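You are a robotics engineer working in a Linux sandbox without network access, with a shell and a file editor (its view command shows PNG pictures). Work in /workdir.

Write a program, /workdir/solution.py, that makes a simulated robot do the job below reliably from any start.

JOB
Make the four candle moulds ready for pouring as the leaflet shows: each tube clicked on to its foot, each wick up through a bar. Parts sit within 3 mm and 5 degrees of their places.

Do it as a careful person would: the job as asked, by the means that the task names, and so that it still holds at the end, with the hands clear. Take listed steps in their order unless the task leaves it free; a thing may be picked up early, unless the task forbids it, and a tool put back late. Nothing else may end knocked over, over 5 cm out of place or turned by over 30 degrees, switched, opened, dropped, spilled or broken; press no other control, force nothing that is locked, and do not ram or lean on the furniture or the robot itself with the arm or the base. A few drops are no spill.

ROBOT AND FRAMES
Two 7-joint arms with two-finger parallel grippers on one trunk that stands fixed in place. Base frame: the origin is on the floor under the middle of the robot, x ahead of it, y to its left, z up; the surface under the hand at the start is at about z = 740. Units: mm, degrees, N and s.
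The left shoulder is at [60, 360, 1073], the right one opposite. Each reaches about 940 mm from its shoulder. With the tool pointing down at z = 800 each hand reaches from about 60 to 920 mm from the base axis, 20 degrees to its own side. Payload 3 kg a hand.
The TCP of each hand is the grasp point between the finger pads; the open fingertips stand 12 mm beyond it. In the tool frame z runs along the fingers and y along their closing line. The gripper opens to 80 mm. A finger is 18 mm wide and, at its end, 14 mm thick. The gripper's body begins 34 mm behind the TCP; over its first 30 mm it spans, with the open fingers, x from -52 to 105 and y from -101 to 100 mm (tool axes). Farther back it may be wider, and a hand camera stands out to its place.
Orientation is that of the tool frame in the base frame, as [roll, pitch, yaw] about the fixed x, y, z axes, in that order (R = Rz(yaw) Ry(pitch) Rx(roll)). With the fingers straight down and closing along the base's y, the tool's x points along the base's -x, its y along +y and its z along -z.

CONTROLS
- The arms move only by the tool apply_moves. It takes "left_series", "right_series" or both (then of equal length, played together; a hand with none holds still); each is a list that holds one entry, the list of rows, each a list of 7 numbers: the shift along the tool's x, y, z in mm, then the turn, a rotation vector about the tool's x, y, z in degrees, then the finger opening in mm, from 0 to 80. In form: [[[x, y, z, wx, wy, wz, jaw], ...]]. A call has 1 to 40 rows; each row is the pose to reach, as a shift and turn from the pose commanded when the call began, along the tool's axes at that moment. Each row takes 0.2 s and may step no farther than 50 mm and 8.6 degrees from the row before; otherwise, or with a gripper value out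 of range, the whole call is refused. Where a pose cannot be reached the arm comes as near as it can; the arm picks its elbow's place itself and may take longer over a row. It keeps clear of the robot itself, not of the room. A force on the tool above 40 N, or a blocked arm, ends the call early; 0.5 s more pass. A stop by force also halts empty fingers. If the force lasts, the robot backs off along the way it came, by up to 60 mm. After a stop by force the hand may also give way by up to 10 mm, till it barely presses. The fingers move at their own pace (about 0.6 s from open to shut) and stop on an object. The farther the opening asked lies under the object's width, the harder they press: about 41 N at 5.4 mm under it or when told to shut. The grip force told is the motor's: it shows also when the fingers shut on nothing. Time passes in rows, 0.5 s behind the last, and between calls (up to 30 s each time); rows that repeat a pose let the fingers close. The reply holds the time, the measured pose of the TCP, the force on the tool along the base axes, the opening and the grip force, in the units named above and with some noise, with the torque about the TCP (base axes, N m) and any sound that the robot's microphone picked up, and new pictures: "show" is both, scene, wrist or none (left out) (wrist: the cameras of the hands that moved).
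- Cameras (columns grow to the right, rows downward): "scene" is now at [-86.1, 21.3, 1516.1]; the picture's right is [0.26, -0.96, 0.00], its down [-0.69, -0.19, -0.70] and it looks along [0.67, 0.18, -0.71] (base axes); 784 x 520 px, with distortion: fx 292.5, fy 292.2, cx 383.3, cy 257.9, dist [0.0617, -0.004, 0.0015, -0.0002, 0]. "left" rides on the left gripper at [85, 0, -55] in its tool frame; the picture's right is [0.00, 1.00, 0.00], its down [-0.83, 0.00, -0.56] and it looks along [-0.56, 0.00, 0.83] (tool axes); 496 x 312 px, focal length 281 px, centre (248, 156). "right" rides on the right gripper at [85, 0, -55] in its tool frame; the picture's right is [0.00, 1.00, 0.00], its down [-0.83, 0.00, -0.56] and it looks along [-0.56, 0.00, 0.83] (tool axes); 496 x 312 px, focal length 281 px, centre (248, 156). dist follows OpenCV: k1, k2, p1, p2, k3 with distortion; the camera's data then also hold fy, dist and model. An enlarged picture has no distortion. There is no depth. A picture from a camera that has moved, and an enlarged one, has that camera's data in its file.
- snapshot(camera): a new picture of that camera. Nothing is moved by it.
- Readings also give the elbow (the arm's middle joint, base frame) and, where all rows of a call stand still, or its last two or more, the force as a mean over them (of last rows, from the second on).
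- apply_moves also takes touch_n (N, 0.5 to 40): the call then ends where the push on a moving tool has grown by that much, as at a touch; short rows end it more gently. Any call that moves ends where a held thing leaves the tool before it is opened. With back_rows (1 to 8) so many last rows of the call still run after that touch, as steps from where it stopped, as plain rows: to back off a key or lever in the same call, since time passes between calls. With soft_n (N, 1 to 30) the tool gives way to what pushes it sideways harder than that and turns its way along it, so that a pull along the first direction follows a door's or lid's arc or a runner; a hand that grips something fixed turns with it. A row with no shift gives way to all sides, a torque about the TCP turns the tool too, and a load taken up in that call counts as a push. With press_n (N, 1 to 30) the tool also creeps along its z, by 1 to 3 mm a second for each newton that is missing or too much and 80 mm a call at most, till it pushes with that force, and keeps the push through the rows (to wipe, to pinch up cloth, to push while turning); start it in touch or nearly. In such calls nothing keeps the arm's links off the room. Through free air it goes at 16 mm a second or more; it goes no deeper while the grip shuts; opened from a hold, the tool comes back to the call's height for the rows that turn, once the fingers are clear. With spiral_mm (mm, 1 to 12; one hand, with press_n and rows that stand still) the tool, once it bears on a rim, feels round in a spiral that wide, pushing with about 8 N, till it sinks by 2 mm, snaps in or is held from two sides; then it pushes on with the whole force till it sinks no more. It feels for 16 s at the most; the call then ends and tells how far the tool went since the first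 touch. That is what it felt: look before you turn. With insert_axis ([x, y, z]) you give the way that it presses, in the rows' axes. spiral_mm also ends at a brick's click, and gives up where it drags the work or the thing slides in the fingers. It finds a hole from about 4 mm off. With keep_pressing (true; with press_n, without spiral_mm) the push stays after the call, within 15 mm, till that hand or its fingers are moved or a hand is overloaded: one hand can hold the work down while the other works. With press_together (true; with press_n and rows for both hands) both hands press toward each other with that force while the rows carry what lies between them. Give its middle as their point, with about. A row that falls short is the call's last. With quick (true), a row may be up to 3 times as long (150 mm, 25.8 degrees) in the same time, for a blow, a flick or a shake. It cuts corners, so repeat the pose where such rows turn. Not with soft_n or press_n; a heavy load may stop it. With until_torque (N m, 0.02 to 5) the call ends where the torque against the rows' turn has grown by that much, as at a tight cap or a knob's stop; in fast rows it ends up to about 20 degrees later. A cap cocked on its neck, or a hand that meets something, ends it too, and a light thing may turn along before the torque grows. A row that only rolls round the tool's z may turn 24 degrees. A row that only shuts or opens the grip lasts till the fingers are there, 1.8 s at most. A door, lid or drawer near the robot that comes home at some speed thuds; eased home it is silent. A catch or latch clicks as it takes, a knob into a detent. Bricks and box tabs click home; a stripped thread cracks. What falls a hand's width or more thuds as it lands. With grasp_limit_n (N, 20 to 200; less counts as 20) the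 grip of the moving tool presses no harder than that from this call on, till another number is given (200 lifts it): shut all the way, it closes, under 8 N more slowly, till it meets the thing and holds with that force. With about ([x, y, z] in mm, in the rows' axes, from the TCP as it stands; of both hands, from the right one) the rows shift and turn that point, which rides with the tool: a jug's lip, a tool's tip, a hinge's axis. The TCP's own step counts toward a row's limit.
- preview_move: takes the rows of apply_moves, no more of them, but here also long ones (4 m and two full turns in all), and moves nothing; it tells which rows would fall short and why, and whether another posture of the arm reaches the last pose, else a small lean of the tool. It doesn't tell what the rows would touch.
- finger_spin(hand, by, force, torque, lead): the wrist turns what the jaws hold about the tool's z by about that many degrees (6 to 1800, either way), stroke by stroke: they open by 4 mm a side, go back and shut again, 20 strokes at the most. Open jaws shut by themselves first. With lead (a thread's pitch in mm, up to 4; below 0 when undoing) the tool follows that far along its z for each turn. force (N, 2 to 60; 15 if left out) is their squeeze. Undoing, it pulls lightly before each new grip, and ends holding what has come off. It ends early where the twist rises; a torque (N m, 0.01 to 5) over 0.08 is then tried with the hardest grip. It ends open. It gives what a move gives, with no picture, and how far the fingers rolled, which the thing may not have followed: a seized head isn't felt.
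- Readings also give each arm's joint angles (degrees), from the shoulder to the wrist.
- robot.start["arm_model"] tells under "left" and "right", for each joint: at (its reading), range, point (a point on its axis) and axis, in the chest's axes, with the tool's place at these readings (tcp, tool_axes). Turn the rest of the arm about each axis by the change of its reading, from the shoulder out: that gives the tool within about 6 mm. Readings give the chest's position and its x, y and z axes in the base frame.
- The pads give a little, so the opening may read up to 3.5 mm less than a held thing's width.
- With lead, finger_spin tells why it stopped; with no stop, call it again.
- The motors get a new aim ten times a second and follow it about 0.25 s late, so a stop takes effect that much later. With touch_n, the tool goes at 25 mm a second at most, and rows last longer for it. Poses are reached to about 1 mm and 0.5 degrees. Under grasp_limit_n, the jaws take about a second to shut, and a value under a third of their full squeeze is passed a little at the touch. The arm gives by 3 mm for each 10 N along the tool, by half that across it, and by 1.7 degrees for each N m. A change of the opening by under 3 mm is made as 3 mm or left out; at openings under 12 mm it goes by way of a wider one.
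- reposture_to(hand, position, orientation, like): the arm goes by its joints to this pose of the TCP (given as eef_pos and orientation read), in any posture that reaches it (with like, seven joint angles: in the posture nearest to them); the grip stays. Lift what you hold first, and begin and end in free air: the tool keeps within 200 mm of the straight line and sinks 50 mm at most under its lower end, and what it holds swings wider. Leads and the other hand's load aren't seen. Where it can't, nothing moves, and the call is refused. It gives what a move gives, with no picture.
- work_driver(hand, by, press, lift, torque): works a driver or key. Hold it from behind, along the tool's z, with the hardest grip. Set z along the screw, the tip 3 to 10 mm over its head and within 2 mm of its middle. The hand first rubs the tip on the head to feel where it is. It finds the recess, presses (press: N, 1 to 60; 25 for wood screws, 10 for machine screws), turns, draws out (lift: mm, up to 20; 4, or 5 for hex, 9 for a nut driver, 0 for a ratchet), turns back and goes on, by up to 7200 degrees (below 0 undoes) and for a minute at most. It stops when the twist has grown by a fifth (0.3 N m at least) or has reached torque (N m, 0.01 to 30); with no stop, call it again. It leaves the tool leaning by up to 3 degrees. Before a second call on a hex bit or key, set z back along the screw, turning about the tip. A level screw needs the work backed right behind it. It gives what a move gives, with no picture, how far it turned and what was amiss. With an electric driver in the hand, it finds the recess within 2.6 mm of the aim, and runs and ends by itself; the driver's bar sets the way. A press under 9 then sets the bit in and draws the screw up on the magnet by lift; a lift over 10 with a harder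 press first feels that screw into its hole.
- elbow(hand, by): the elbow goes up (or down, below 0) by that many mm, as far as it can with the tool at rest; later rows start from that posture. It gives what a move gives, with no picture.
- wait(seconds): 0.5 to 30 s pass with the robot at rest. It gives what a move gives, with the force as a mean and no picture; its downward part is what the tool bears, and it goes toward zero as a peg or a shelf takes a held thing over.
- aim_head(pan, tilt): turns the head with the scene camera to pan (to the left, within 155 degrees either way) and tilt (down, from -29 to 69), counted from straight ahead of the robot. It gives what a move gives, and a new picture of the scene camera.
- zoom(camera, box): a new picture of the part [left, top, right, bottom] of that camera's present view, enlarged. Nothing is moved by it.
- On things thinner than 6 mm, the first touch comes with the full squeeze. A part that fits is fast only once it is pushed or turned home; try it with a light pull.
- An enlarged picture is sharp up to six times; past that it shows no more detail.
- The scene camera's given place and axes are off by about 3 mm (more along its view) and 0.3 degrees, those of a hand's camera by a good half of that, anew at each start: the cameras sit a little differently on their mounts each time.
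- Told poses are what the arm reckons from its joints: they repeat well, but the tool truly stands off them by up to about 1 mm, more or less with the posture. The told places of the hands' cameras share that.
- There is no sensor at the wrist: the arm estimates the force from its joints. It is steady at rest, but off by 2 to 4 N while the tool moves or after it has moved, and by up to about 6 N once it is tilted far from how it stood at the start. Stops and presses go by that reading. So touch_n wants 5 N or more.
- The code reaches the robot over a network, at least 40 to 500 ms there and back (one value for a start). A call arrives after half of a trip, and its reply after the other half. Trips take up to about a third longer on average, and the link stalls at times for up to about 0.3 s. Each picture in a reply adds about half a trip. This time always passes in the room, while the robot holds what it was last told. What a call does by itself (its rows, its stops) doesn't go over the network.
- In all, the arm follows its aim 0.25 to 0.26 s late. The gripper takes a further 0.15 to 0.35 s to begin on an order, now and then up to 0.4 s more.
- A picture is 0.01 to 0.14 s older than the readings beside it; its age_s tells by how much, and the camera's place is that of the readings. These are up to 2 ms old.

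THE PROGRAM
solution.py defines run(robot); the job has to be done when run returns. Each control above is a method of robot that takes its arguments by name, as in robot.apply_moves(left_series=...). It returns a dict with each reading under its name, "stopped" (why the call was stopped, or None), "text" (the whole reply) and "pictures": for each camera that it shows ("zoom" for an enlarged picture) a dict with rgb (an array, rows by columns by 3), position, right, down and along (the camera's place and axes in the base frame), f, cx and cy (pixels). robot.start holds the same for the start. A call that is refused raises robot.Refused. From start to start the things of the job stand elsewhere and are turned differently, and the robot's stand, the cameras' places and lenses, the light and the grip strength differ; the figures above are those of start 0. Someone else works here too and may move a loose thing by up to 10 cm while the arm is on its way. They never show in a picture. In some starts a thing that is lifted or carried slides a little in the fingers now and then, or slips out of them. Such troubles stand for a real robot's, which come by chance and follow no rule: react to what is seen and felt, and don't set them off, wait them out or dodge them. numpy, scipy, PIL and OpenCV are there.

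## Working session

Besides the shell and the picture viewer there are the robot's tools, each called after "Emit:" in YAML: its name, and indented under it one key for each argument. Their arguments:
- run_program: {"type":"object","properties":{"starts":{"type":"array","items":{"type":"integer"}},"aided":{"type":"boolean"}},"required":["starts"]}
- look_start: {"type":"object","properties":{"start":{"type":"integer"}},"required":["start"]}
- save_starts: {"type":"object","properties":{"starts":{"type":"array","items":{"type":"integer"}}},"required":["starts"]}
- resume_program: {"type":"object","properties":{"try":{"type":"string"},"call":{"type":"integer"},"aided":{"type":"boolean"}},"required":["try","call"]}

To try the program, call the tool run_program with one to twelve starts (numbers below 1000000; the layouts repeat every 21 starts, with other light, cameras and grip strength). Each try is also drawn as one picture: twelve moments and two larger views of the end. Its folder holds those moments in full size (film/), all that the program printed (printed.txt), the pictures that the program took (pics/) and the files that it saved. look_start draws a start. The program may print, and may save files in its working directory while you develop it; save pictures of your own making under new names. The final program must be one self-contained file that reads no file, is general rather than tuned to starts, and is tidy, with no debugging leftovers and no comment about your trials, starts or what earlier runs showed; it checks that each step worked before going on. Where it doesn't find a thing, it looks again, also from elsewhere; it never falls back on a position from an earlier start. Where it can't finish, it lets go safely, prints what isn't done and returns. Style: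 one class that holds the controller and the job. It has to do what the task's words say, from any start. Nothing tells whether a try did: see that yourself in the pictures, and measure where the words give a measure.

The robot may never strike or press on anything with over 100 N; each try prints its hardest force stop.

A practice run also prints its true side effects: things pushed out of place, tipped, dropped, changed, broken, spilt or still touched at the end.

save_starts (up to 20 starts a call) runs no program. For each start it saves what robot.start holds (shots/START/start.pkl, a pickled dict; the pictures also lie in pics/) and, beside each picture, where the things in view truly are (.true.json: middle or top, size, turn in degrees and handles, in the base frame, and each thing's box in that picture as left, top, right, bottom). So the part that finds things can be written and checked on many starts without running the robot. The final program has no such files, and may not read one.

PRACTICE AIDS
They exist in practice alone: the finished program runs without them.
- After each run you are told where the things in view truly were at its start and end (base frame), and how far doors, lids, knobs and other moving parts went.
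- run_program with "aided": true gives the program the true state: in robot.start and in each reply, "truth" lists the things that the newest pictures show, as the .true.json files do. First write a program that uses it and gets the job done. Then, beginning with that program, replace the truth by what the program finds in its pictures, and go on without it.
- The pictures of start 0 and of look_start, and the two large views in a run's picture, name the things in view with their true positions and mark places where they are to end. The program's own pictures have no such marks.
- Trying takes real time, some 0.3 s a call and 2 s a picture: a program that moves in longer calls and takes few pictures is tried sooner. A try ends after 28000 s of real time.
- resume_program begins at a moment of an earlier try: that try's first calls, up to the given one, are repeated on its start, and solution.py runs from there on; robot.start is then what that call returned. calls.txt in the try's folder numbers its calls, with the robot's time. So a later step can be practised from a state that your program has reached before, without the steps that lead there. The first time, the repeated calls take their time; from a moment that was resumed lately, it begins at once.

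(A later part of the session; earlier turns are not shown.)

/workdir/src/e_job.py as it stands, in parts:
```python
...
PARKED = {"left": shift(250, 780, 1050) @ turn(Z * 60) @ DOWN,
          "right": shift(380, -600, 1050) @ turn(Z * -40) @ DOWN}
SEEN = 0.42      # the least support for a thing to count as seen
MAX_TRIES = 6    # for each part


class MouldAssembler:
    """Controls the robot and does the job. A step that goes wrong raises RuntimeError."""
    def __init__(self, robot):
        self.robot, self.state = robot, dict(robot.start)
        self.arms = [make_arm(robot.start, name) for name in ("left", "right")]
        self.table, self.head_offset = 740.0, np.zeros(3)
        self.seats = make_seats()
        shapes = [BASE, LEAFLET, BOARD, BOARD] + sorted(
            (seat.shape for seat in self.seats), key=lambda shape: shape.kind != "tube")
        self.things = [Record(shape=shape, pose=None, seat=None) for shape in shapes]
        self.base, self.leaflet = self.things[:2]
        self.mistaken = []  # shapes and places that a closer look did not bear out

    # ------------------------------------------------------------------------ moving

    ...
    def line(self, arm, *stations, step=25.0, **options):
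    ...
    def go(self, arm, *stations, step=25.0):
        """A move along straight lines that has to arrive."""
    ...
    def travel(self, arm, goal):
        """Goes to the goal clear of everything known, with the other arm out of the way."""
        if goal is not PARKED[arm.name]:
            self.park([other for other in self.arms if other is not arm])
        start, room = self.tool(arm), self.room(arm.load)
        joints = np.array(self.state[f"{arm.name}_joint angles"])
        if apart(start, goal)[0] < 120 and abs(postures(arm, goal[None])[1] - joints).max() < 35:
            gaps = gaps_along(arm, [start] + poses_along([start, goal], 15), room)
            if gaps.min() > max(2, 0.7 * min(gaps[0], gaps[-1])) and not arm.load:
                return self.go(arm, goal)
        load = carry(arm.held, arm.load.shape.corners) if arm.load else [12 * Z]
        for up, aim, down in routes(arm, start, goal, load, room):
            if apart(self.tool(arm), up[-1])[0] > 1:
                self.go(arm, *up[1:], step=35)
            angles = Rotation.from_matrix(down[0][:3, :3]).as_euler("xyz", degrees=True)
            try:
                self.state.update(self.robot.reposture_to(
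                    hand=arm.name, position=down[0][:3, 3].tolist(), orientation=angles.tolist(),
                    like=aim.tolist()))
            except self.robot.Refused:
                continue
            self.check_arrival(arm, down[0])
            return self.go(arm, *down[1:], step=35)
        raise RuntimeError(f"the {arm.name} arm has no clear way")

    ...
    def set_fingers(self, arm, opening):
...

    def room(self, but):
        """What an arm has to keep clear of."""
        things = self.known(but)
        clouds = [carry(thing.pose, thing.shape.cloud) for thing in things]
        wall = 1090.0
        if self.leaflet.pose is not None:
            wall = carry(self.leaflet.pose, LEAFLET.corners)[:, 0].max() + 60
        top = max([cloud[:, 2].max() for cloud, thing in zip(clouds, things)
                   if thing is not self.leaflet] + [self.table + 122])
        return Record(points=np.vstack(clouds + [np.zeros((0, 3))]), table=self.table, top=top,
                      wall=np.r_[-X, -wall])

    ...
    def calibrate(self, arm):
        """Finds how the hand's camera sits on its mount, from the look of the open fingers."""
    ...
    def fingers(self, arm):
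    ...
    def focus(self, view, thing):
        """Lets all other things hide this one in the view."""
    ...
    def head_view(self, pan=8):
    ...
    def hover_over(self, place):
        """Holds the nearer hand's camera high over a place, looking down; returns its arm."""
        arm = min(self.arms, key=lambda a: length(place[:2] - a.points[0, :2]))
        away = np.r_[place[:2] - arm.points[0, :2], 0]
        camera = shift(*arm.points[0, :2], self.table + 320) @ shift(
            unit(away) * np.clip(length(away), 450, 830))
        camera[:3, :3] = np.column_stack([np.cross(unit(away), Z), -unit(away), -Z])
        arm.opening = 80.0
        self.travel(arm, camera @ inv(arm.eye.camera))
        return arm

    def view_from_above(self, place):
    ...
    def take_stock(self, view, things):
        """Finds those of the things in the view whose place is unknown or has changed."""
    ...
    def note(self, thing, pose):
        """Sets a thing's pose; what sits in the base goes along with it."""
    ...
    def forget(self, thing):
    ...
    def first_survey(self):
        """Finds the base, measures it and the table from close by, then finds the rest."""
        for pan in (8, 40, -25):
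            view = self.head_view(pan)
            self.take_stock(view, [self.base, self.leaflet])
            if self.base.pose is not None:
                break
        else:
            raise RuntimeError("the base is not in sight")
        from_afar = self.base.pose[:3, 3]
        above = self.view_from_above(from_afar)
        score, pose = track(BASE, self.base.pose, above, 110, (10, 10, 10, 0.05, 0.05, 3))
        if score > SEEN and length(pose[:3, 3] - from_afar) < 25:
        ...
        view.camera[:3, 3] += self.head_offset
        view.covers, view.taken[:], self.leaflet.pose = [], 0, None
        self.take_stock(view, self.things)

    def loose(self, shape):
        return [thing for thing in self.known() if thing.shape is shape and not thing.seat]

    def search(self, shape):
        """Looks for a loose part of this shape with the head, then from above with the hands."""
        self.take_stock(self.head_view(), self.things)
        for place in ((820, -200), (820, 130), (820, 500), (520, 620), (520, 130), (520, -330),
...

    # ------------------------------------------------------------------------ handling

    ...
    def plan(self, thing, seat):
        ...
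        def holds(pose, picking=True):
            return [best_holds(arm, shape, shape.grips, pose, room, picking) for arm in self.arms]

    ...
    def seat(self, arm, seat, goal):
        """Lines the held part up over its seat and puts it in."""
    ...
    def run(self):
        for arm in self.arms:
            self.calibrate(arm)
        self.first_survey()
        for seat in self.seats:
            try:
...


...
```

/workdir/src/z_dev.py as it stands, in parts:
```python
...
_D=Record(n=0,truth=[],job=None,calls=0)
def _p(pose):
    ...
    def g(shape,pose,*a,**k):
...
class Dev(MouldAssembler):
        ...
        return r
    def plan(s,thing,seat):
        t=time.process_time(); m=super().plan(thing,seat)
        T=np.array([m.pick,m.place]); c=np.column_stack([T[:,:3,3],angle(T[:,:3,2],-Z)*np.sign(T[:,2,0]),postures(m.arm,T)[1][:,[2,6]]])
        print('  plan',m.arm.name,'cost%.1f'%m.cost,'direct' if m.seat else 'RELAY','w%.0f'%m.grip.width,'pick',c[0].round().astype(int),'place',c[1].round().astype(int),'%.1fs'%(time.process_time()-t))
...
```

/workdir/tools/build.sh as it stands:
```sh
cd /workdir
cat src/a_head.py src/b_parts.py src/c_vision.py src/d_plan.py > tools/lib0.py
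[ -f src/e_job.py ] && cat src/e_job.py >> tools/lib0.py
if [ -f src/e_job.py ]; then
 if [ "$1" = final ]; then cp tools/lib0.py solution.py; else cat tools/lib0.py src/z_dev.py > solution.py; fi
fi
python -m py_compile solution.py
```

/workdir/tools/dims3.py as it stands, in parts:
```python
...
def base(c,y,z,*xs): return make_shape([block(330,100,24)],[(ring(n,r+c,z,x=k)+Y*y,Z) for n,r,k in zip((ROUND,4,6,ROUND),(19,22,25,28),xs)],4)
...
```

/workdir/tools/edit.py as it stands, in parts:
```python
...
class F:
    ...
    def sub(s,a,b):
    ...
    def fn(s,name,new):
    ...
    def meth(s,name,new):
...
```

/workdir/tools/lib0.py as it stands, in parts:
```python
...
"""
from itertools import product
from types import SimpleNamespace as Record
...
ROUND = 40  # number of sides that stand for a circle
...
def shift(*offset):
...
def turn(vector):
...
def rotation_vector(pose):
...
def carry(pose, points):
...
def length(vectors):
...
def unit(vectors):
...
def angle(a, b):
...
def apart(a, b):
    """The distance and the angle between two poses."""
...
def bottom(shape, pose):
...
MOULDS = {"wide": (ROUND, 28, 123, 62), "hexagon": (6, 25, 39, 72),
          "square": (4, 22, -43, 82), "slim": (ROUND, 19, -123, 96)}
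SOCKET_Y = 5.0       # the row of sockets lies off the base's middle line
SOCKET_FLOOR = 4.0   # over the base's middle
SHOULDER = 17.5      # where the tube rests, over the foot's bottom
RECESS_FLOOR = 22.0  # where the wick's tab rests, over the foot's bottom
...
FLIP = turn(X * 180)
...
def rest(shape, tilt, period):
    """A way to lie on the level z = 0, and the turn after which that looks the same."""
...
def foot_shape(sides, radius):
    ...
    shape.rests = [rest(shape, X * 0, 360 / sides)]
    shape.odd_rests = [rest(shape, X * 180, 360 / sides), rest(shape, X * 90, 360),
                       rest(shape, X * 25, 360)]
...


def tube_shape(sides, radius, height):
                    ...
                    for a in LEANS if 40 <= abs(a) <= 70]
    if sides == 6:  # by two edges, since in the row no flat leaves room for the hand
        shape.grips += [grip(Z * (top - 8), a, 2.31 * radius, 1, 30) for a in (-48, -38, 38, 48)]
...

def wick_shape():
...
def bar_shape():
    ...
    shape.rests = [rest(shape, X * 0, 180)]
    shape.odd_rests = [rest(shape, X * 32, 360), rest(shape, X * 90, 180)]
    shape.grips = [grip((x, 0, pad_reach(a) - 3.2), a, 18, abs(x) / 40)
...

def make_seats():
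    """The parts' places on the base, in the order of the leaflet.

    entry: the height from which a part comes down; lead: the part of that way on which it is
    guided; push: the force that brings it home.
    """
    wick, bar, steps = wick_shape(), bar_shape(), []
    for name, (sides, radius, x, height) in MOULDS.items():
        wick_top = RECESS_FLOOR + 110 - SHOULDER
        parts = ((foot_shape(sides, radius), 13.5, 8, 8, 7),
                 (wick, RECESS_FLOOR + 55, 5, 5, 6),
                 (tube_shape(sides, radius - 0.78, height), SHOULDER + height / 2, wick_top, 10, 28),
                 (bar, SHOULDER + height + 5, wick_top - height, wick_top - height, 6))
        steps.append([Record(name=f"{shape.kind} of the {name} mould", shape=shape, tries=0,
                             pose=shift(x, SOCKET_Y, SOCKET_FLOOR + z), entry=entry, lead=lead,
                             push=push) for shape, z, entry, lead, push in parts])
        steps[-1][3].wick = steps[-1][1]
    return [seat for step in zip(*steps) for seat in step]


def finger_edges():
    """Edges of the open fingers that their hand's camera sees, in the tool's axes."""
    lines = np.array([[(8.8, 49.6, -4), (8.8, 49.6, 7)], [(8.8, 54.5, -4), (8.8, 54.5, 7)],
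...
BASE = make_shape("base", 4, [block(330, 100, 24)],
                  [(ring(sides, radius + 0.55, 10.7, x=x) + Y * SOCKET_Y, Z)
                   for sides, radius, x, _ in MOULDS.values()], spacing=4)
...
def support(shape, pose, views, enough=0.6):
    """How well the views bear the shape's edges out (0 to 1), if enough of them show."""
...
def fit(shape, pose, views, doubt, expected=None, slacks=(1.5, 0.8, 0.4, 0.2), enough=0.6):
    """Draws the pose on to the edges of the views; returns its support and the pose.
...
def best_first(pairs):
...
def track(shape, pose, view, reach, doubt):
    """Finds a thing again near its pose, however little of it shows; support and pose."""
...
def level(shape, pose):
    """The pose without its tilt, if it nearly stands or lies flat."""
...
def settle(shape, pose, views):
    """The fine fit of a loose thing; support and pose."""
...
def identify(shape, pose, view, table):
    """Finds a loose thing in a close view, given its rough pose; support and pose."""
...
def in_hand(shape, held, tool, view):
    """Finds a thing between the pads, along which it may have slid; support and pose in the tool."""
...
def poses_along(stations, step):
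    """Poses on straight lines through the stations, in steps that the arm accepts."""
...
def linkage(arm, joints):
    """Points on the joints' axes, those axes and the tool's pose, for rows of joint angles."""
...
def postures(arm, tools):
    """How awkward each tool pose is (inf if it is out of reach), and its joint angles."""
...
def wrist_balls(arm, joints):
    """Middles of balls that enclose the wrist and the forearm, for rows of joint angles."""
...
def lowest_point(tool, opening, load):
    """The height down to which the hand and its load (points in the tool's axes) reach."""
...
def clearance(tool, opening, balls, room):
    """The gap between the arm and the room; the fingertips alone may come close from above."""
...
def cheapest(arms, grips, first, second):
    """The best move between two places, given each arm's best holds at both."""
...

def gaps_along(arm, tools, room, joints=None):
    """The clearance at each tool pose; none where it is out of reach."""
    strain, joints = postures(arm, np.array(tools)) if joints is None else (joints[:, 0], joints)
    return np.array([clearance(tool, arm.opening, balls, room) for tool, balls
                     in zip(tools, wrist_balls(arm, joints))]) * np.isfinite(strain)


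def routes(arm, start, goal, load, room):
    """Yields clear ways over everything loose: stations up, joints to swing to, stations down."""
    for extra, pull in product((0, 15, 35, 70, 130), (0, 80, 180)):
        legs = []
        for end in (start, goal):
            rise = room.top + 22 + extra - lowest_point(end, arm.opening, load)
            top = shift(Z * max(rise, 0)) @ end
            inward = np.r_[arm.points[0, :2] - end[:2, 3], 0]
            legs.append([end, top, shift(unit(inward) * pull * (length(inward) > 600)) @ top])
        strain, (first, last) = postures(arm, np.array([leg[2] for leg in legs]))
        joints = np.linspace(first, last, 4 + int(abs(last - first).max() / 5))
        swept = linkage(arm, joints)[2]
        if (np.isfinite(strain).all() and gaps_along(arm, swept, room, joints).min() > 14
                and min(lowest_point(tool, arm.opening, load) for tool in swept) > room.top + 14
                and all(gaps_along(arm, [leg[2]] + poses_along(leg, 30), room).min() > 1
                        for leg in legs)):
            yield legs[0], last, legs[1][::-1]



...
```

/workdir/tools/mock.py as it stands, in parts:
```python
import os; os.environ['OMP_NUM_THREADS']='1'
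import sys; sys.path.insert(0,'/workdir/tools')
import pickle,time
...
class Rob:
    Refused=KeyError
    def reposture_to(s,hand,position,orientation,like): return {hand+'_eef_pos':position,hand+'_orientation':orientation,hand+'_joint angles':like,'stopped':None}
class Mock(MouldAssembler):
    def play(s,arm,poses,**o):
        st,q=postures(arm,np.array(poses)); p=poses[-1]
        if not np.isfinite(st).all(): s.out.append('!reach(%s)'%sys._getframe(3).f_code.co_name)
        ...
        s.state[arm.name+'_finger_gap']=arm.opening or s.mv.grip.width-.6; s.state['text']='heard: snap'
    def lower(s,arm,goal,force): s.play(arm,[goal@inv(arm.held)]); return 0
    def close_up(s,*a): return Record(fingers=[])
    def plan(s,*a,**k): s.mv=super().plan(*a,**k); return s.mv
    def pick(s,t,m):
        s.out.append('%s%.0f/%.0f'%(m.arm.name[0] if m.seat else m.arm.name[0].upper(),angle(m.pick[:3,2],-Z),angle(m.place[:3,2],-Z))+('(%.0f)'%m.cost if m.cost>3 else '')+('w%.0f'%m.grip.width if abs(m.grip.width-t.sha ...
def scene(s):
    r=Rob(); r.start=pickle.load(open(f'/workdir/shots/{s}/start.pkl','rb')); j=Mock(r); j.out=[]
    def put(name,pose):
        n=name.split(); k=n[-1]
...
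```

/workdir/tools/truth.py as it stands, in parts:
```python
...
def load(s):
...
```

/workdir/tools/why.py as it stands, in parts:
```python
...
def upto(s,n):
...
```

```bash
cd /workdir && cat > /tmp/e.py <<'E'
import sys; sys.path.insert(0,'/workdir/tools')
from edit import F
with F('b_parts') as f:
    f.fn('grip','''
def grip(point, lean, width, cost=0.0, across=0, skew=0):
    """The tool in a part's frame: pads on the point, leaning about their closing line.

    across turns that line about the part's z; skew about its x, which only does for lying parts.
    """
    tool = turn(Z * across) @ shift(point) @ turn(X * skew) @ turn(Y * lean) @ FLIP
    span = width + abs(skew) * 0.7
    return Record(tool=tool @ shift(0, 0, -3), cost=cost, skew=skew, width=width,
                  least=max(width - 4.5, 0.4), most=span + 2.5,
                  ajar=min(max(span + 6, 15), 80), wide=min(span + 12, 80))
''')
    f.sub('''    if sides == 6:  # by''','''    shape.grips += [grip((3, 0, top - 14), a, 2 * radius, 6, skew=skew)
                    for a in (45, 55) for skew in (-30, 30)]
    if sides == 6:  # by''')
    f.fn('make_seats','''
def make_seats():
    """The parts' places on the base, in the order of the leaflet.

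    entry: the height from which a part has to come straight down; lead: the height at which it
    meets the part below; play: the height under which it can't be resting on a rim.
    """
    wick, bar, moulds = wick_shape(), bar_shape(), []
    wick_top = RECESS_FLOOR + 110 - SHOULDER
    for name, (sides, radius, x, height) in MOULDS.items():
        parts = ((foot_shape(sides, radius), 13.5, 8, 8, 3),
                 (wick, RECESS_FLOOR + 55, 5, 5, 2.5),
                 (tube_shape(sides, radius - 0.78, height), SHOULDER + height / 2, wick_top, 10, 5),
                 (bar, SHOULDER + height + 5, wick_top - height, wick_top - height, 3))
        mould = []
        for shape, z, entry, lead, play in parts:
            mould.append(Record(name=f"{shape.kind} of the {name} mould", shape=shape, tries=0,
                                pose=shift(x, SOCKET_Y, SOCKET_FLOOR + z), entry=entry, lead=lead,
                                play=play, below=list(mould)))
        moulds.append(mould)
    return [seat for step in zip(*moulds) for seat in step]
''')
with F('d_plan') as f:
    f.fn('best_holds','''
def ways_out(tool, picking):
    """Shifts of the tool that have to be clear: up and, for picking, back along the fingers."""
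    return [*np.outer((0, 25, 55, 110), Z), *np.outer((-25, -55, -95) * picking, tool[:3, 2])]


def best_holds(arm, shape, grips, pose, room, picking=True):
    """For each grip of a shape at this pose: the lowest cost, and the tool pose that has it."""
    tools = pose @ np.array(shape.twins) @ np.array([g.tool for g in grips])[:, None]
    strain, joints = postures(arm, tools.reshape(-1, 4, 4))
    strain = strain.reshape(tools.shape[:2])
    balls = wrist_balls(arm, joints).reshape(*strain.shape, -1, 3)
    costs, chosen = np.full(len(tools), np.inf), tools[:, 0].copy()
    for i, hold in enumerate(grips):
        if hold.skew and abs(pose[2, 2]) > 0.5:
            continue
        opening = hold.wide if picking else hold.ajar
        for k in np.argsort(strain[i]):
            tool, gap, cost = tools[i, k], np.inf, strain[i, k]
            for way in ways_out(tool, picking) if cost < costs[i] else ():
                gap = min(gap, clearance(shift(way) @ tool, opening, balls[i, k] + way, room))
                cost = strain[i, k] + max(14 / gap - 1, 0) if gap > 2 else np.inf
                if cost >= costs[i]:
                    break
            if cost < costs[i]:
                costs[i], chosen[i] = cost, tool
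    return costs, chosen
''')
    f.fn('routes','''
def routes(arm, start, goal, load, room):
    """Yields clear ways over everything loose: stations up, joints to swing to, stations down."""
    for extra, pull in product((0, 15, 35, 70, 130), (0, 80, 180)):
        legs = []
        for end in (start, goal):
            rise = room.top + 22 + extra - lowest_point(end, arm.opening, load)
            top = shift(Z * max(rise, 0)) @ end
            inward = np.r_[arm.points[0, :2] - end[:2, 3], 0]
            legs.append([end, top, shift(unit(inward) * pull * (length(inward) > 600)) @ top])
        strain, (first, last) = postures(arm, np.array([leg[2] for leg in legs]))
        joints = np.linspace(first, last, 4 + int(abs(last - first).max() / 5))
        swept = linkage(arm, joints)[2]
        if (np.isfinite(strain).all() and gaps_along(arm, swept, room, joints).min() > 14
                and min(lowest_point(tool, arm.opening, load) for tool in swept) > room.top + 14):
            up, down = (gaps_along(arm, leg[:1] + poses_along(leg, 30), room) for leg in legs)
            if up.min() >= min(up[0], 0) and down.min() > 0.5:
                yield legs[0], last, legs[1][::-1]
''')
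    f.fn('gaps_along','''
def gaps_along(arm, tools, room, joints=None):
    """The clearance at each tool pose; -inf where it is out of reach."""
    strain, joints = postures(arm, np.array(tools)) if joints is None else (0, joints)
    gaps = [clearance(tool, arm.opening, balls, room)
            for tool, balls in zip(tools, wrist_balls(arm, joints))]
    return np.where(np.isfinite(strain), gaps, -np.inf)
''')
    f.t=f.t.rstrip('\n')+'\n\n'
t=open('/workdir/src/e_job.py').read()
head=t[:t.index('    # ------------------------------------------------------------------------ handling')]
open('/workdir/src/e_job.py','w').write(head+'''    # ------------------------------------------------------------------------ choosing moves

    def stops(self, thing, rests):
        """Yields, for each of a few clear spots on the bare table, poses to set a thing down in."""
        points = self.room(thing).points[::3, :2]
        spots = [np.array(spot) for spot in product(range(400, 660, 40), range(-400, 440, 40))]
        rated = best_first((min(length(points - spot).min(), 120) - length(spot - (520, 0)) / 8, spot)
                           for spot in spots if length(spot - thing.pose[:2, 3]) > 60)
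        taken = []
        for _, spot in rated:
            if len(taken) < 3 and all(length(spot - other) > 100 for other in taken):
                taken.append(spot)
                yield [shift(*spot, self.table - bottom(thing.shape, pose)) @ turn(Z * yaw) @ pose
                       for pose, period in rests for yaw in np.arange(0, period, max(45, period / 4))]

    def plan(self, thing, seat, ignored=()):
        """The next move of a thing: to its seat or else, as without a seat, to a clear spot."""
        shape, room = thing.shape, self.room(thing, *ignored)
        thing.pose = shift(Z * max(self.table - bottom(shape, thing.pose), 0)) @ thing.pose

        def holds(pose, picking=True):
            return [best_holds(arm, shape, shape.grips, pose, room, picking) for arm in self.arms]

        def best(first, second):
            return cheapest(self.arms, shape.grips, first, second)

        here, move = holds(thing.pose), Record(cost=np.inf)
        there = holds(self.base.pose @ seat.pose, False) if seat else here
        if np.isinf(best(here, here).cost + best(there, there).cost):
            return None
        if seat:
            move = best(here, there)
            move.seat = seat
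        for poses in chain(self.stops(thing, shape.rests), self.stops(thing, shape.odd_rests[:1])):
            if move.cost < EASY:
                break
            for between in map(holds, poses):
                relay = best(here, between)
                relay.cost += min(best(between, there).cost, 30) + 2.5 if seat else 0
                move = min(move, relay, key=lambda option: option.cost)
            if np.isfinite(move.cost):
                break
        return move if np.isfinite(move.cost) else None

    def obstacle(self, thing, seat):
        """The loose part that is most in the way of moving this one."""
        others = [other for other in self.loose() if other is not thing]
        move = self.plan(thing, seat, others)
        if not (move and others):
            raise RuntimeError("no grip reaches it")
        tools = [shift(way) @ tool for tool in (move.pick, move.place)
                 for way in ways_out(tool, tool is move.pick)]
        hand = Record(**{**vars(move.arm), "opening": move.grip.wide})
        return min(others, key=lambda other: gaps_along(
            hand, tools, self.room(*self.known(other))).sum())

    def shut_in(self):
        """The loose tubes and bars that no hand would reach once the moulds stand beside them."""
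        found = []
        for thing in self.loose():
            earlier = self.seats[:[seat.shape is thing.shape for seat in self.seats].index(True)]
            if thing.shape.kind in ("tube", "bar") and apart(thing.pose, self.base.pose)[0] < 300:
                now, later = self.room(*self.loose()), self.room(*self.loose())
                later.points = np.vstack([now.points] + [
                    carry(self.base.pose @ seat.pose, seat.shape.cloud) for seat in earlier])
                before, after = (
                    min(best_holds(arm, thing.shape, thing.shape.grips, thing.pose, room)[0].min()
                        for arm in self.arms) for room in (now, later))
                if after > before + 3:
                    found.append(thing)
        return found

    # ------------------------------------------------------------------------ handling

    def approach(self, thing, seat):
        """Looks at a thing from ever closer until two pictures agree; returns the move for it."""
        views = []
        for _ in range(10):
            move, expected = self.plan(thing, seat), thing.pose
            if not move:
                if not seat:
                    raise RuntimeError("no grip reaches a part that is in the way")
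                self.bring(self.obstacle(thing, seat), None)
                views = []
                continue
            arm = move.arm
            arm.opening = move.grip.wide
            self.travel(arm, move.pick @ shift(0, 0, -45 if views else -95))
            view = self.close_up(arm, carry(expected, thing.shape.corners), 8 if views else 22)
            self.focus(view, thing)
            if views:
                pose = settle(thing.shape, expected, [views[-1], view])[1]
                if support(thing.shape, pose, [view]) > SEEN and max(apart(pose, expected)) < 4:
                    move.goal = move.place @ inv(move.pick) @ expected
                    thing.pose, move.pick = pose, pose @ inv(expected) @ move.pick
                    return move
            score, pose = identify(thing.shape, expected, view, self.table)
            if score > SEEN:
                thing.pose, views = pose, [view]
                continue
            self.forget(thing)
            self.take_stock(self.view_from_above(expected[:3, 3]), [thing])
            if thing.pose is None:
                self.mistaken.append((thing.shape, expected[:3, 3]))
                raise RuntimeError("it is not where it was seen")
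            views = []
        raise RuntimeError("the pictures of it do not agree")

    def pick(self, thing, move):
        arm, above = move.arm, self.tool(move.arm)
        self.go(arm, move.pick @ shift(0, 0, -32))
        self.line(arm, move.pick, step=4, touch_n=12)
        if apart(self.tool(arm), move.pick)[0] > 3.5:
            self.line(arm, above)
            raise RuntimeError("something is in the way of the fingers")
        self.set_fingers(arm, 0)
        if not move.grip.least < self.gap(arm) < move.grip.most:
            self.set_fingers(arm, move.grip.wide)
            self.line(arm, above)
            raise RuntimeError("the fingers did not close on it")
        arm.load, arm.grip, arm.held = thing, move.grip, inv(self.tool(arm)) @ thing.pose
        arm.held[1, 3] = (inv(move.pick) @ thing.pose)[1, 3]
        self.go(arm, shift(12 * Z) @ self.tool(arm), step=4)

    def release(self, arm):
        """Opens the fingers a little and lifts them off the thing."""
        thing, arm.load = arm.load, None
        thing.pose = self.tool(arm) @ arm.held
        self.set_fingers(arm, arm.grip.ajar)
        self.go(arm, shift(60 * Z) @ self.tool(arm), step=12)

    def sight(self, arm, points):
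        """Measures how the part sits in the fingers, in a picture that also shows the points."""
        thing, tool = arm.load, self.tool(arm)
        view = self.close_up(arm, np.vstack([carry(tool @ arm.held, thing.shape.corners), points]), 12)
        score, held = in_hand(thing.shape, arm.held, tool, self.focus(view, thing))
        if score < SEEN:
            raise RuntimeError("it does not sit in the fingers as it should")
        arm.held, thing.pose = held, tool @ held
        return view

    def lower(self, arm, goal, force):
        """Lowers the held thing till it bears with that force; returns its height over the goal."""
        tool = goal @ inv(arm.held)
        deepest = shift(-Z * (2 + 0.7 * force)) @ tool  # the arm gives by that much
        if not self.line(arm, tool, deepest, step=1.5, touch_n=force):
            self.play(arm, [self.tool(arm)] * 2, origin=deepest)
        return (self.tool(arm) @ arm.held - goal)[2, 3]

    def line_up(self, arm, seat, local):
        """Brings the held part exactly over its seat, by sight; returns the pose to lower it to.

        local: that pose in the base's frame.
        """
        goal, views, offset = self.base.pose @ local, [], np.zeros(3)
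        wick = self.part_in(seat.below[1]) if seat.shape.kind == "bar" else None
        aside = shift(0, 32 if wick else 0, 0)  # from there the bar doesn't hide the wick's tip
        self.travel(arm, shift((seat.entry + 20) * Z) @ goal @ inv(arm.held) @ aside)
        for _ in range(2):
            outline = carry(goal, seat.shape.corners)
            view = self.sight(arm, outline[outline[:, 2] < outline[:, 2].min() + 12])
            score, pose = track(BASE, self.base.pose, self.focus(view, self.base), 6,
                                (2, 2, 0.05, 0.01, 0.01, 0.1))
            if score > SEEN:
                self.note(self.base, level(BASE, pose))
                goal = self.base.pose @ local
            if wick:
                views.append(self.focus(view, wick))
                score, pose = fit(wick.shape, wick.pose, views, (2, 2, 1, 0.1, 0.1, 0.1), enough=0.1)
                offset = (carry(pose, wick.shape.corners[-ROUND:]).mean(0) - goal[:3, 3]) * (1, 1, 0)
            if score < 0.7 * SEEN:
                raise RuntimeError("its seat is not where it was")
            if gaps_along(arm, [goal @ inv(arm.held)], self.room(arm.load))[0] <= 0:
                raise RuntimeError("it has slid too far in the fingers")
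            above = shift((seat.lead + 5) * Z + offset) @ goal
            for _ in range(4):
                if max(apart(self.tool(arm) @ arm.held, above)) > 0.25:
                    self.go(arm, above @ inv(arm.held), step=15)
        return shift(offset) @ goal

    def put_in(self, arm, seat, goal):
        """Puts the held part into its seat and makes sure that it sits there."""
        thing, local = arm.load, inv(self.base.pose) @ goal
        for _ in range(3):
            goal, self.clicked = self.line_up(arm, seat, local), False
            if self.lower(arm, goal, TOUCH) < seat.play:
                break
            self.go(arm, shift((seat.lead + 5) * Z) @ goal @ inv(arm.held), step=4)
        else:
            raise RuntimeError("it does not go in")
        is_tube = thing.shape.kind == "tube"
        for force in PUSHES if is_tube else ():
            if not self.clicked:
                self.lower(arm, self.tool(arm) @ arm.held, force)
        if is_tube and not self.clicked:
            raise RuntimeError("it did not click")
        self.release(arm)
        view = self.focus(self.close_up(arm, carry(goal, thing.shape.corners), 10), thing)
        score, pose = fit(thing.shape, goal, [view], (2, 2, 1, 3, 3, 3))
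        if not is_tube and (score < 0.7 * SEEN or not self.sits(pose, seat)):
            raise RuntimeError("it does not sit in its place")
        thing.seat = seat
        self.note(thing, goal)

    def sits(self, pose, seat):
        """Whether a part at this pose is within the job's tolerance of its seat."""
        twist = [angle(pose[:3, :3].T, (self.base.pose @ seat.pose @ twin)[:3, :3].T)
                 for twin in seat.shape.twins]
        twist = np.array(twist)[:, 2 * (seat.shape.sides == ROUND):].max(1).min()
        return apart(pose, self.base.pose @ seat.pose)[0] < 3 and twist < 5

    def set_down(self, arm, goal):
        """Puts the held thing on the table."""
        self.travel(arm, shift(25 * Z) @ goal @ inv(arm.held))
        try:
            self.sight(arm, carry(goal, arm.load.shape.corners))
            self.go(arm, shift(8 * Z) @ goal @ inv(arm.held))
        except RuntimeError:
            if not arm.load:
                raise
        self.lower(arm, goal, TOUCH)
        self.release(arm)

    def put_away(self, arm):
        """Sets the held thing down on a clear spot, in whichever way the grip allows."""
        thing = arm.load
        shape, room = thing.shape, self.room(thing)
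        hold = Record(**{**vars(arm.grip), "tool": inv(arm.held)})
        for poses in chain(self.stops(thing, shape.rests), self.stops(thing, shape.odd_rests)):
            costs, tools = min((best_holds(arm, shape, [hold], pose, room, False) for pose in poses),
                               key=lambda option: option[0][0])
            if np.isfinite(costs[0]):
                return self.set_down(arm, tools[0] @ arm.held)
        raise RuntimeError("there is no place to set it down")

    # ------------------------------------------------------------------------ the job

    def part_in(self, seat):
        return next((thing for thing in self.things if thing.seat is seat), None)

    def open_seats(self):
        """The empty seats under which the mould is complete, in the leaflet's order."""
        return [seat for seat in self.seats
                if not self.part_in(seat) and all(map(self.part_in, seat.below))]

    def bring(self, thing, seat):
        """Takes a thing to its seat, by way of the table where need be; without one, aside."""
        for _ in range(4):
            move = self.approach(thing, seat)
            self.pick(thing, move)
            if move.seat:
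                return self.put_in(move.arm, seat, move.goal)
            self.set_down(move.arm, move.goal)
            if not seat:
                return None
        raise RuntimeError("no grip takes it to its place")

    def fill(self, seat):
        if seat is self.seats[len(MOULDS)] and seat.tries < 3:
            for thing in self.shut_in():
                self.bring(thing, None)
        self.search(lambda: self.base.pose is not None and self.loose(seat.shape))
        if self.base.pose is None or not self.loose(seat.shape):
            raise RuntimeError("it or the base is nowhere to be seen")
        thing = min(self.loose(seat.shape),
                    key=lambda part: (part.tries, apart(part.pose, self.base.pose @ seat.pose)))
        thing.tries += 1
        self.bring(thing, seat)

    def recover(self):
        """Empties the hands and looks at how things stand where the work broke off."""
        for arm in self.arms:
            place = self.tool(arm)[:3, 3]
            if arm.load:
                self.put_away(arm)
            if length(place - PARKED[arm.name][:3, 3]) > 50:
                self.take_stock(self.view_from_above(place), self.things)

    def finish(self):
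        """Lets go of everything, clears the hands and tells what isn't done."""
        for arm in self.arms:
            if arm.load and not self.attempt("letting go", self.put_away, arm) and arm.load:
                below = shift(Z * (self.table - self.tool(arm)[2, 3])) @ self.tool(arm) @ arm.held
                if self.attempt("letting go", self.lower, arm, below, TOUCH):
                    self.attempt("letting go", self.release, arm)
            self.attempt("clearing the hands", self.park, [arm])
        missing = [seat.name for seat in self.seats if not self.part_in(seat)]
        print("Not done: " + ", ".join(missing) if missing else "All four moulds are ready.")

    def attempt(self, name, step, *arguments):
        """Runs a step and tells whether it worked."""
        try:
            step(*arguments)
        except (RuntimeError, self.robot.Refused) as trouble:
            print(f"{name}: {trouble}")
            return False
        return True

    def run(self):
        if any(self.attempt("first look", self.first_survey) for _ in range(3)):
            while seats := [seat for seat in self.open_seats() if seat.tries < MAX_TRIES]:
                seats[0].tries += 1
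                if not self.attempt(seats[0].name, self.fill, seats[0]):
                    self.attempt("recovering", self.recover)
                if any(arm.load for arm in self.arms):
                    break
        self.finish()


def run(robot):
    MouldAssembler(robot).run()
''')
with F('a_head') as f: f.sub('import product','import chain, product')
with F('b_parts') as f:
    f.sub('''    shape.odd_rests = [rest(shape, X * 180, 360 / sides), rest(shape, X * 90, 360),''','''    shape.odd_rests = [rest(shape, X * 90, 360), rest(shape, X * 180, 360 / sides),''')
    f.sub('[rest(shape, X * 32, 360), rest(shape, X * 90, 180)]','[rest(shape, X * 90, 180), rest(shape, X * 32, 360)]')
with F('e_job') as f:
    f.sub('''MAX_TRIES = 6    # for each part
''','''EASY = 4.5       # a move that costs less isn't worth splitting in two
TOUCH = 7        # the force at which a part counts as set down
PUSHES = 26, 34  # forces tried in turn to click a tube home
MAX_TRIES = 6    # for each seat
''')
    f.sub('pose=None, seat=None)','pose=None, seat=None, tries=0)')
    f.sub('''did not bear out
''','''did not bear out
        self.clicked = False
''')
    f.meth('play','''
    def take_in(self, arm, reply):
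        """Notes the readings of a move, and whether the held thing is still there."""
        self.state.update(reply)
        heard = " ".join(line for line in reply["text"].splitlines() if "heard" in line)
        self.clicked |= "snap" in heard or "click" in heard
        if arm.load and self.gap(arm) < min(arm.grip.least, 8):
            self.forget(arm.load)
            arm.load = None
            raise RuntimeError("it slipped out of the fingers")

    def play(self, arm, poses, origin=None, **options):
        """Runs the tool through the poses; returns why it was stopped, if it was.

        origin: the pose last commanded, where something has kept the tool from getting there.
        """
        for first in range(0, len(poses), 40):
            steps = inv(self.tool(arm) if origin is None else origin) @ poses[first:first + 40]
            rows = np.column_stack([steps[:, :3, 3], rotation_vector(steps),
                                    np.full(len(steps), arm.opening)])
            series = {f"{arm.name}_series": [rows.tolist()]}
            self.take_in(arm, self.robot.apply_moves(**series, **options))
            if self.state["stopped"]:
                return self.state["stopped"]
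        return None
''')
    f.sub('''                self.state.update(self.robot.reposture_to(''','''                self.take_in(arm, self.robot.reposture_to(''')
    f.meth('known','''
    def known(self, *but):
        return [thing for thing in self.things
                if thing.pose is not None and not any(thing is other for other in but)]

    def loose(self, shape=None):
        """The known parts that aren't in a seat: all of them, or those of one shape."""
        return [thing for thing in self.known(*self.things[:4])
                if not thing.seat and (shape is None or thing.shape is shape)]
''')
    f.sub('def room(self, but):','def room(self, *but):'); f.sub('things = self.known(but)','things = self.known(*but)')
    f.sub('''    def loose(self, shape):
        return [thing for thing in self.known() if thing.shape is shape and not thing.seat]

''','')
    f.sub('''        arm.opening = 80.0
        self.travel(arm, camera''','''        self.travel(arm, camera''')
    f.sub('''        for pan in (8, 40, -25):
''','''        for arm in self.arms:
            self.calibrate(arm)
        for pan in (8, 40, -25):
''')
    f.sub('''        self.take_stock(view, self.things)

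''','''        self.take_stock(view, self.things)
        self.take_stock(above, self.things[4:])
        if self.base.pose is None:
            raise RuntimeError("the base is not where it was seen")
        self.search(lambda: all(thing.pose is not None for thing in self.things[4:]
                                if thing.shape.kind != "bar"))

''')
    f.meth('search','''
    def search(self, found):
        """Looks with the head, then from above with the hands, until `found` is true."""
        if not found():
            self.take_stock(self.head_view(), self.things)
        for place in ((820, -200), (820, 130), (820, 500), (520, 620), (520, 130), (520, -330),
                      (760, -620)):
            if found():
                return
            self.take_stock(self.view_from_above(np.array(place)), self.things)
        self.mistaken = []
''')
with F('z_dev') as f:
    f.sub("def play(s,arm,poses,**o):\n        r=super().play(arm,poses,**o)","def play(s,arm,poses,origin=None,**o):\n        r=super().play(arm,poses,origin,**o)")
    f.sub('''    def plan(s,thing,seat):
        t=time.process_time(); m=super().plan(thing,seat)
''','''    def first_survey(s):
        super().first_survey(); pickle.dump([t.pose for t in s.things],open('things.pkl','wb'))
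    def attempt(s,name,*a):
        r=super().attempt('!!! c%d '%_D.calls+name,*a)
        if not r: print('    at c%d'%_D.calls,s.state.get('stopped'),[l for l in s.state.get('text','').split('\\n') if 'heard' in l])
        return r
    def plan(s,thing,seat,*a):
        t=time.process_time(); m=super().plan(thing,seat,*a)
        if not m: print('  plan NONE',_p(thing.pose)); pickle.dump(([t.pose for t in s.things],[t.seat and t.seat.name for t in s.things]),open('none%d.pkl'%_D.calls,'wb')); return m
''')
E
python /tmp/e.py && bash tools/build.sh && python --version && python - <<'E'
t=open('/workdir/tools/mock.py').read()
t=t.replace("'stopped':None}","'stopped':None,'text':''}")
t=t.replace("def lower(s,arm,goal,force): s.play","def lower(s,arm,goal,force): s.clicked=True; s.play")
t=t.replace("    def plan(s,*a,**k): s.mv=super().plan(*a,**k); return s.mv\n","")
t=t.replace("        s.out.append('%s%.0f/%.0f'","        s.mv=m; s.out.append((t.shape.kind[0]+'>')*(t.shape is not s.cur.shape)+'%s%.0f/%.0f'")
t=t.replace("j.out=[]\n        try","j.out=[]; j.cur=seat\n        try")
open('/workdir/tools/mock.py','w').write(t)
E
tools/mk 0 1 3 4 5 6 7 10 13 15 16 20
```

```text
Python 3.13.15
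0 Fsq:w>L0/0,w>L0/0,L44/50(18)w62,l0/0 Twi:r40/40(3),FAIL:it has slid too far in the fingers The:r38/38(4)w56,FAIL:it has slid too far in the fingers Tsq:r40/40(5),FAIL:it has slid too far in the fingers Tsl:R30/30(5),l0/0,FAIL:it has slid too far in the fingers Bsq:R12/10(8)w74,l0/0,FAIL:it has slid too far in the fingers Bsl:R0/0,l0/0,FAIL:it has slid too far in the fingers 50s
1 Twi:r40/40,FAIL:it has slid too far in the fingers The:r38/38(4)w56,FAIL:it has slid too far in the fingers Tsq:l30/30(5),FAIL:it has slid too far in the fingers Tsl:R33/60(10),l0/0,FAIL:it has slid too far in the fingers Bsq:l0/0,FAIL:it has slid too far in the fingers Bsl:R15/0(5),l0/0,FAIL:it has slid too far in the fingers 43s
3 Fwi:L35/35(11),l0/0 Twi:r40/40,FAIL:it has slid too far in the fingers The:r38/38(6)w56,FAIL:it has slid too far in the fingers Tsq:r40/40(3),FAIL:it has slid too far in the fingers Tsl:l20/20,FAIL:it has slid too far in the fingers Bsq:l0/0,FAIL:it has slid too far in the fingers Bsl:R10/10(4),l0/0,FAIL:it has slid too far in the fingers 48s
4 Twi:r40/40,FAIL:it has slid too far in the fingers The:r38/38(5)w56,FAIL:it has slid too far in the fingers Tsq:l30/30(5),FAIL:it has slid too far in the fingers Tsl:l40/50,FAIL:it has slid too far in the fingers Bwi:l20/20(5),FAIL:the left arm has no clear way Bsq:l0/0,FAIL:it has slid too far in the fingers Bsl:l0/0,FAIL:it has slid too far in the fingers 40s
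5 Wwi:b>L20/20(11)w74,l10/10 Twi:r40/40,FAIL:it has slid too far in the fingers The:r38/38(4)w56,FAIL:it has slid too far in the fingers Tsq:R20/20(6),l20/20(3),FAIL:it has slid too far in the fingers Tsl:l0/0,FAIL:it has slid too far in the fingers Bwi:R18/10(10)w74,l10/10 Bsq:R0/0,l0/0,FAIL:it has slid too far in the fingers Bsl:R8/0(3),l0/0,FAIL:it has slid too far in the fingers 56s
6 Fhe:FAIL:the left arm has no clear way Twi:r40/40,FAIL:it has slid too far in the fingers The:l38/38(8)w56,FAIL:it has slid too far in the fingers Tsq:l30/30(3),FAIL:it has slid too far in the fingers Tsl:l0/0,FAIL:it has slid too far in the fingers Bhe:R20/20(5),l10/10 Bsq:l0/0,FAIL:it has slid too far in the fingers Bsl:R0/0(3),l0/0,FAIL:it has slid too far in the fingers 42s
7 Fwi:L27/40(7),l10/10 Fsq:w>L0/0,L25/25(11),l0/0 Twi:r40/40(3),FAIL:it has slid too far in the fingers The:r38/38(6)w56,FAIL:it has slid too far in the fingers Tsq:r40/40(6),FAIL:it has slid too far in the fingers Tsl:R45/45(16),l40/50,FAIL:it has slid too far in the fingers Bsq:l0/0,FAIL:it has slid too far in the fingers Bsl:R0/0(3),l0/0,FAIL:it has slid too far in the fingers 60s
10 Twi:FAIL:the right arm has no clear way The:r38/38(5)w56,FAIL:it has slid too far in the fingers Tsq:r20/20(3),FAIL:it has slid too far in the fingers Tsl:r30/30,FAIL:it has slid too far in the fingers Bsq:R1/40(7)w74,l0/0,FAIL:it has slid too far in the fingers Bsl:R20/20(5),l0/0,FAIL:it has slid too far in the fingers 46s
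13 Twi:r50/50,FAIL:it has slid too far in the fingers The:r38/38(5)w56,FAIL:it has slid too far in the fingers Tsq:r40/40(3),FAIL:it has slid too far in the fingers Tsl:l0/0,FAIL:it has slid too far in the fingers Bwi:R20/20(9)w74,l10/10 Bsl:R0/0,l0/0,FAIL:it has slid too far in the fingers 52s
15 Fwi:w>L0/0,w>L0/0,L35/35(13),l10/10 Fsq:l30/30(3) Twi:r40/40(4),FAIL:it has slid too far in the fingers The:l38/38(7)w56,FAIL:it has slid too far in the fingers Tsq:R30/30(8),l20/20(3),FAIL:it has slid too far in the fingers Tsl:R20/20(4),l0/0,FAIL:it has slid too far in the fingers Bsq:R0/10(3),l0/0,FAIL:it has slid too far in the fingers Bsl:l0/0,FAIL:it has slid too far in the fingers 54s
16 Fsq:FAIL:no grip reaches it Twi:r40/40(3),FAIL:it has slid too far in the fingers The:R0/0(7),r38/38(4)w56,FAIL:it has slid too far in the fingers Tsq:l30/30(3),FAIL:it has slid too far in the fingers Tsl:l0/0,FAIL:it has slid too far in the fingers Bsq:l10/10,FAIL:it has slid too far in the fingers Bsl:R0/0(3),l0/0,FAIL:it has slid too far in the fingers 47s
20 Twi:l40/40(5),FAIL:it has slid too far in the fingers The:l38/38(5)w56,FAIL:it has slid too far in the fingers Tsq:r20/20(3),FAIL:it has slid too far in the fingers Tsl:r30/60(4),FAIL:it has slid too far in the fingers Bhe:r20/20,FAIL:it has slid too far in the fingers Bsq:r0/0,FAIL:it has slid too far in the fingers Bsl:r10/10,FAIL:it has slid too far in the fingers 32s
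```

```bash
cd /workdir && cat > /tmp/e.py <<'E'
import sys; sys.path.insert(0,'/workdir/tools')
from edit import F
with F('d_plan') as f:
    f.sub('''    gaps = [clearance(tool, arm.opening, balls, room)''','''    gaps = [clearance(tool, arm.grip.ajar if arm.load else arm.opening, balls, room)''')
E
python /tmp/e.py && bash tools/build.sh && cat > /tmp/t.py <<'E'
import sys; sys.path.insert(0,'/workdir/tools')
from why import *
R=M.routes
def routes(arm,start,goal,load,room):
    for r in R(arm,start,goal,load,room): yield r
    print('start',start[:3,3],start[:3,2],'goal',goal[:3,3],goal[:3,2],goal[:3,0],room.top)
    for extra, pull in product((0, 70), (0, 80)):
        legs = []
        for end in (start, goal):
            rise = room.top + 22 + extra - lowest_point(end, arm.opening, load)
            top = shift(Z * max(rise, 0)) @ end
            inward = np.r_[arm.points[0, :2] - end[:2, 3], 0]
            legs.append([end, top, shift(unit(inward) * pull * (length(inward) > 600)) @ top])
        strain, (first, last) = postures(arm, np.array([leg[2] for leg in legs]))
        joints = np.linspace(first, last, 4 + int(abs(last - first).max() / 5))
        swept = linkage(arm, joints)[2]
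        print(extra,pull,strain,'%.0f %.0f'%(gaps_along(arm, swept, room, joints).min(),min(lowest_point(tool, arm.opening, load) for tool in swept)-room.top),[gaps_along(arm, leg[:1] + poses_along(leg, 30), room) for leg in legs])
M.routes=routes
for s,n in ((4,12),(6,1),(10,8)):
    j=upto(s,n); j.cur=j.seats[n]
    try: j.fill(j.seats[n])
    except RuntimeError as e: print(s,e)
E
python /tmp/t.py
```

```text
start [626.6  13.2 767.3] [ 0.   0.3 -0.9] goal [752.   29.  923.3] [ 0.   0.3 -0.9] [0.  0.9 0.3] 888.0
0 0 [0.3 inf] 25 22 [array([ 6.3, 19.8, 25. , 25. , 25. , 25. , 25. , 25. ]), array([-inf, -inf, -inf])]
0 80 [0.2 0.2] 25 22 [array([ 6.3, 19.8, 25. , 25. , 25. , 25. , 25. , 25. , 25. , 25. ]), array([-inf, -inf,  25.,  25.,  25.])]
70 0 [0.3 inf] 25 92 [array([ 6.3, 19.6, 25. , 25. , 25. , 25. , 25. , 25. , 25. , 25. ]), array([-inf, -inf, -inf, -inf, -inf])]
70 80 [0.2 0.3] 25 92 [array([ 6.3, 19.6, 25. , 25. , 25. , 25. , 25. , 25. , 25. , 25. , 25. , 25. ]), array([-inf, -inf, -inf, -inf,  25.,  25.,  25.])]
4 the left arm has no clear way
start [ 543.5  224.5 1012.7] [-0.  0. -1.] goal [756.1 558.9 853.3] [-0.5  0.2 -0.9] [-0.8  0.3  0.5] 862.0
0 0 [ 0. inf] 25 21 [array([25., 25., 25.]), array([-inf, -inf, -inf, -inf])]
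0 80 [0.  0.5] 25 22 [array([25., 25., 25.]), array([-inf, -inf, -inf,  25.,  25.,  25.])]
70 0 [ 0. inf] 25 139 [array([25., 25., 25.]), array([-inf, -inf, -inf, -inf, -inf, -inf])]
70 80 [0.  0.5] 25 92 [array([25., 25., 25.]), array([-inf, -inf, -inf, -inf, -inf,  25.,  25.,  25.])]
6 the left arm has no clear way
start [ 447.1 -290.3 1048.1] [-0. -0. -1.] goal [ 779.4 -327.4  876.1] [-0.5  0.5 -0.8] [-0.5  0.5  0.6] 888.0
0 0 [0.4 inf] 25 148 [array([25.]), array([-inf, -inf, -inf, -inf])]
0 80 [0.4 0.8] 25 22 [array([25.]), array([-inf, -inf, -inf,  25.,  25.,  25.])]
70 0 [0.4 inf] 25 148 [array([25.]), array([-inf, -inf, -inf, -inf, -inf, -inf])]
70 80 [0.4 0.8] 25 92 [array([25.]), array([-inf, -inf, -inf, -inf, -inf, -inf,  25.,  25.])]
10 the right arm has no clear way
```

```bash
cd /workdir && cat > /tmp/e.py <<'E'
import sys; sys.path.insert(0,'/workdir/tools')
from edit import F
with F('d_plan') as f:
    f.sub('''    strain = strain.reshape(tools.shape[:2])
''','''    strain = strain.reshape(tools.shape[:2])
    usable = np.isfinite(strain)
    if usable.any():
        outside = tools[usable] @ shift(0, 0, -95) if picking else shift(110 * Z) @ tools[usable]
        strain[usable] = np.maximum(strain[usable], postures(arm, outside)[0])
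''')
with F('e_job') as f:
    f.sub('''        aside = shift(0, 32 if wick else 0, 0)  # from there the bar doesn't hide the wick's tip
        self.travel(arm, shift((seat.entry + 20) * Z) @ goal @ inv(arm.held) @ aside)
''','''        start = shift((seat.entry + 20) * Z) @ goal @ inv(arm.held)
        if wick:  # from the side, the bar doesn't hide the wick's tip
            start = start @ shift(0, np.copysign(32, carry(inv(start), arm.points[0])[1]), 0)
        self.travel(arm, start)
''')
E
python /tmp/e.py && bash tools/build.sh && tools/mk 4 6 10 7
```

```text
4 The:r38/38(6)w56 Tsq:l30/30(5) Bwi:r20/20(5) 44s
6 The:l38/38(8)w56 Tsq:l30/30(3) Bhe:R20/20(5),l10/10 Bsl:R0/0(3),l0/0 43s
7 Fwi:L27/40(7),l10/10 Fsq:w>L0/0,L25/25(11),l0/0 The:r38/38(6)w56 Tsq:r40/40(6) Tsl:R45/45(16),l40/50 Bsl:R0/0(3),l0/0 61s
10 Twi:R0/0(5),l40/40 The:r38/38(5)w56 Tsq:r20/20(4) Bsq:R1/40(7)w74,l0/0 Bsl:R20/20(5),l0/0 54s
```

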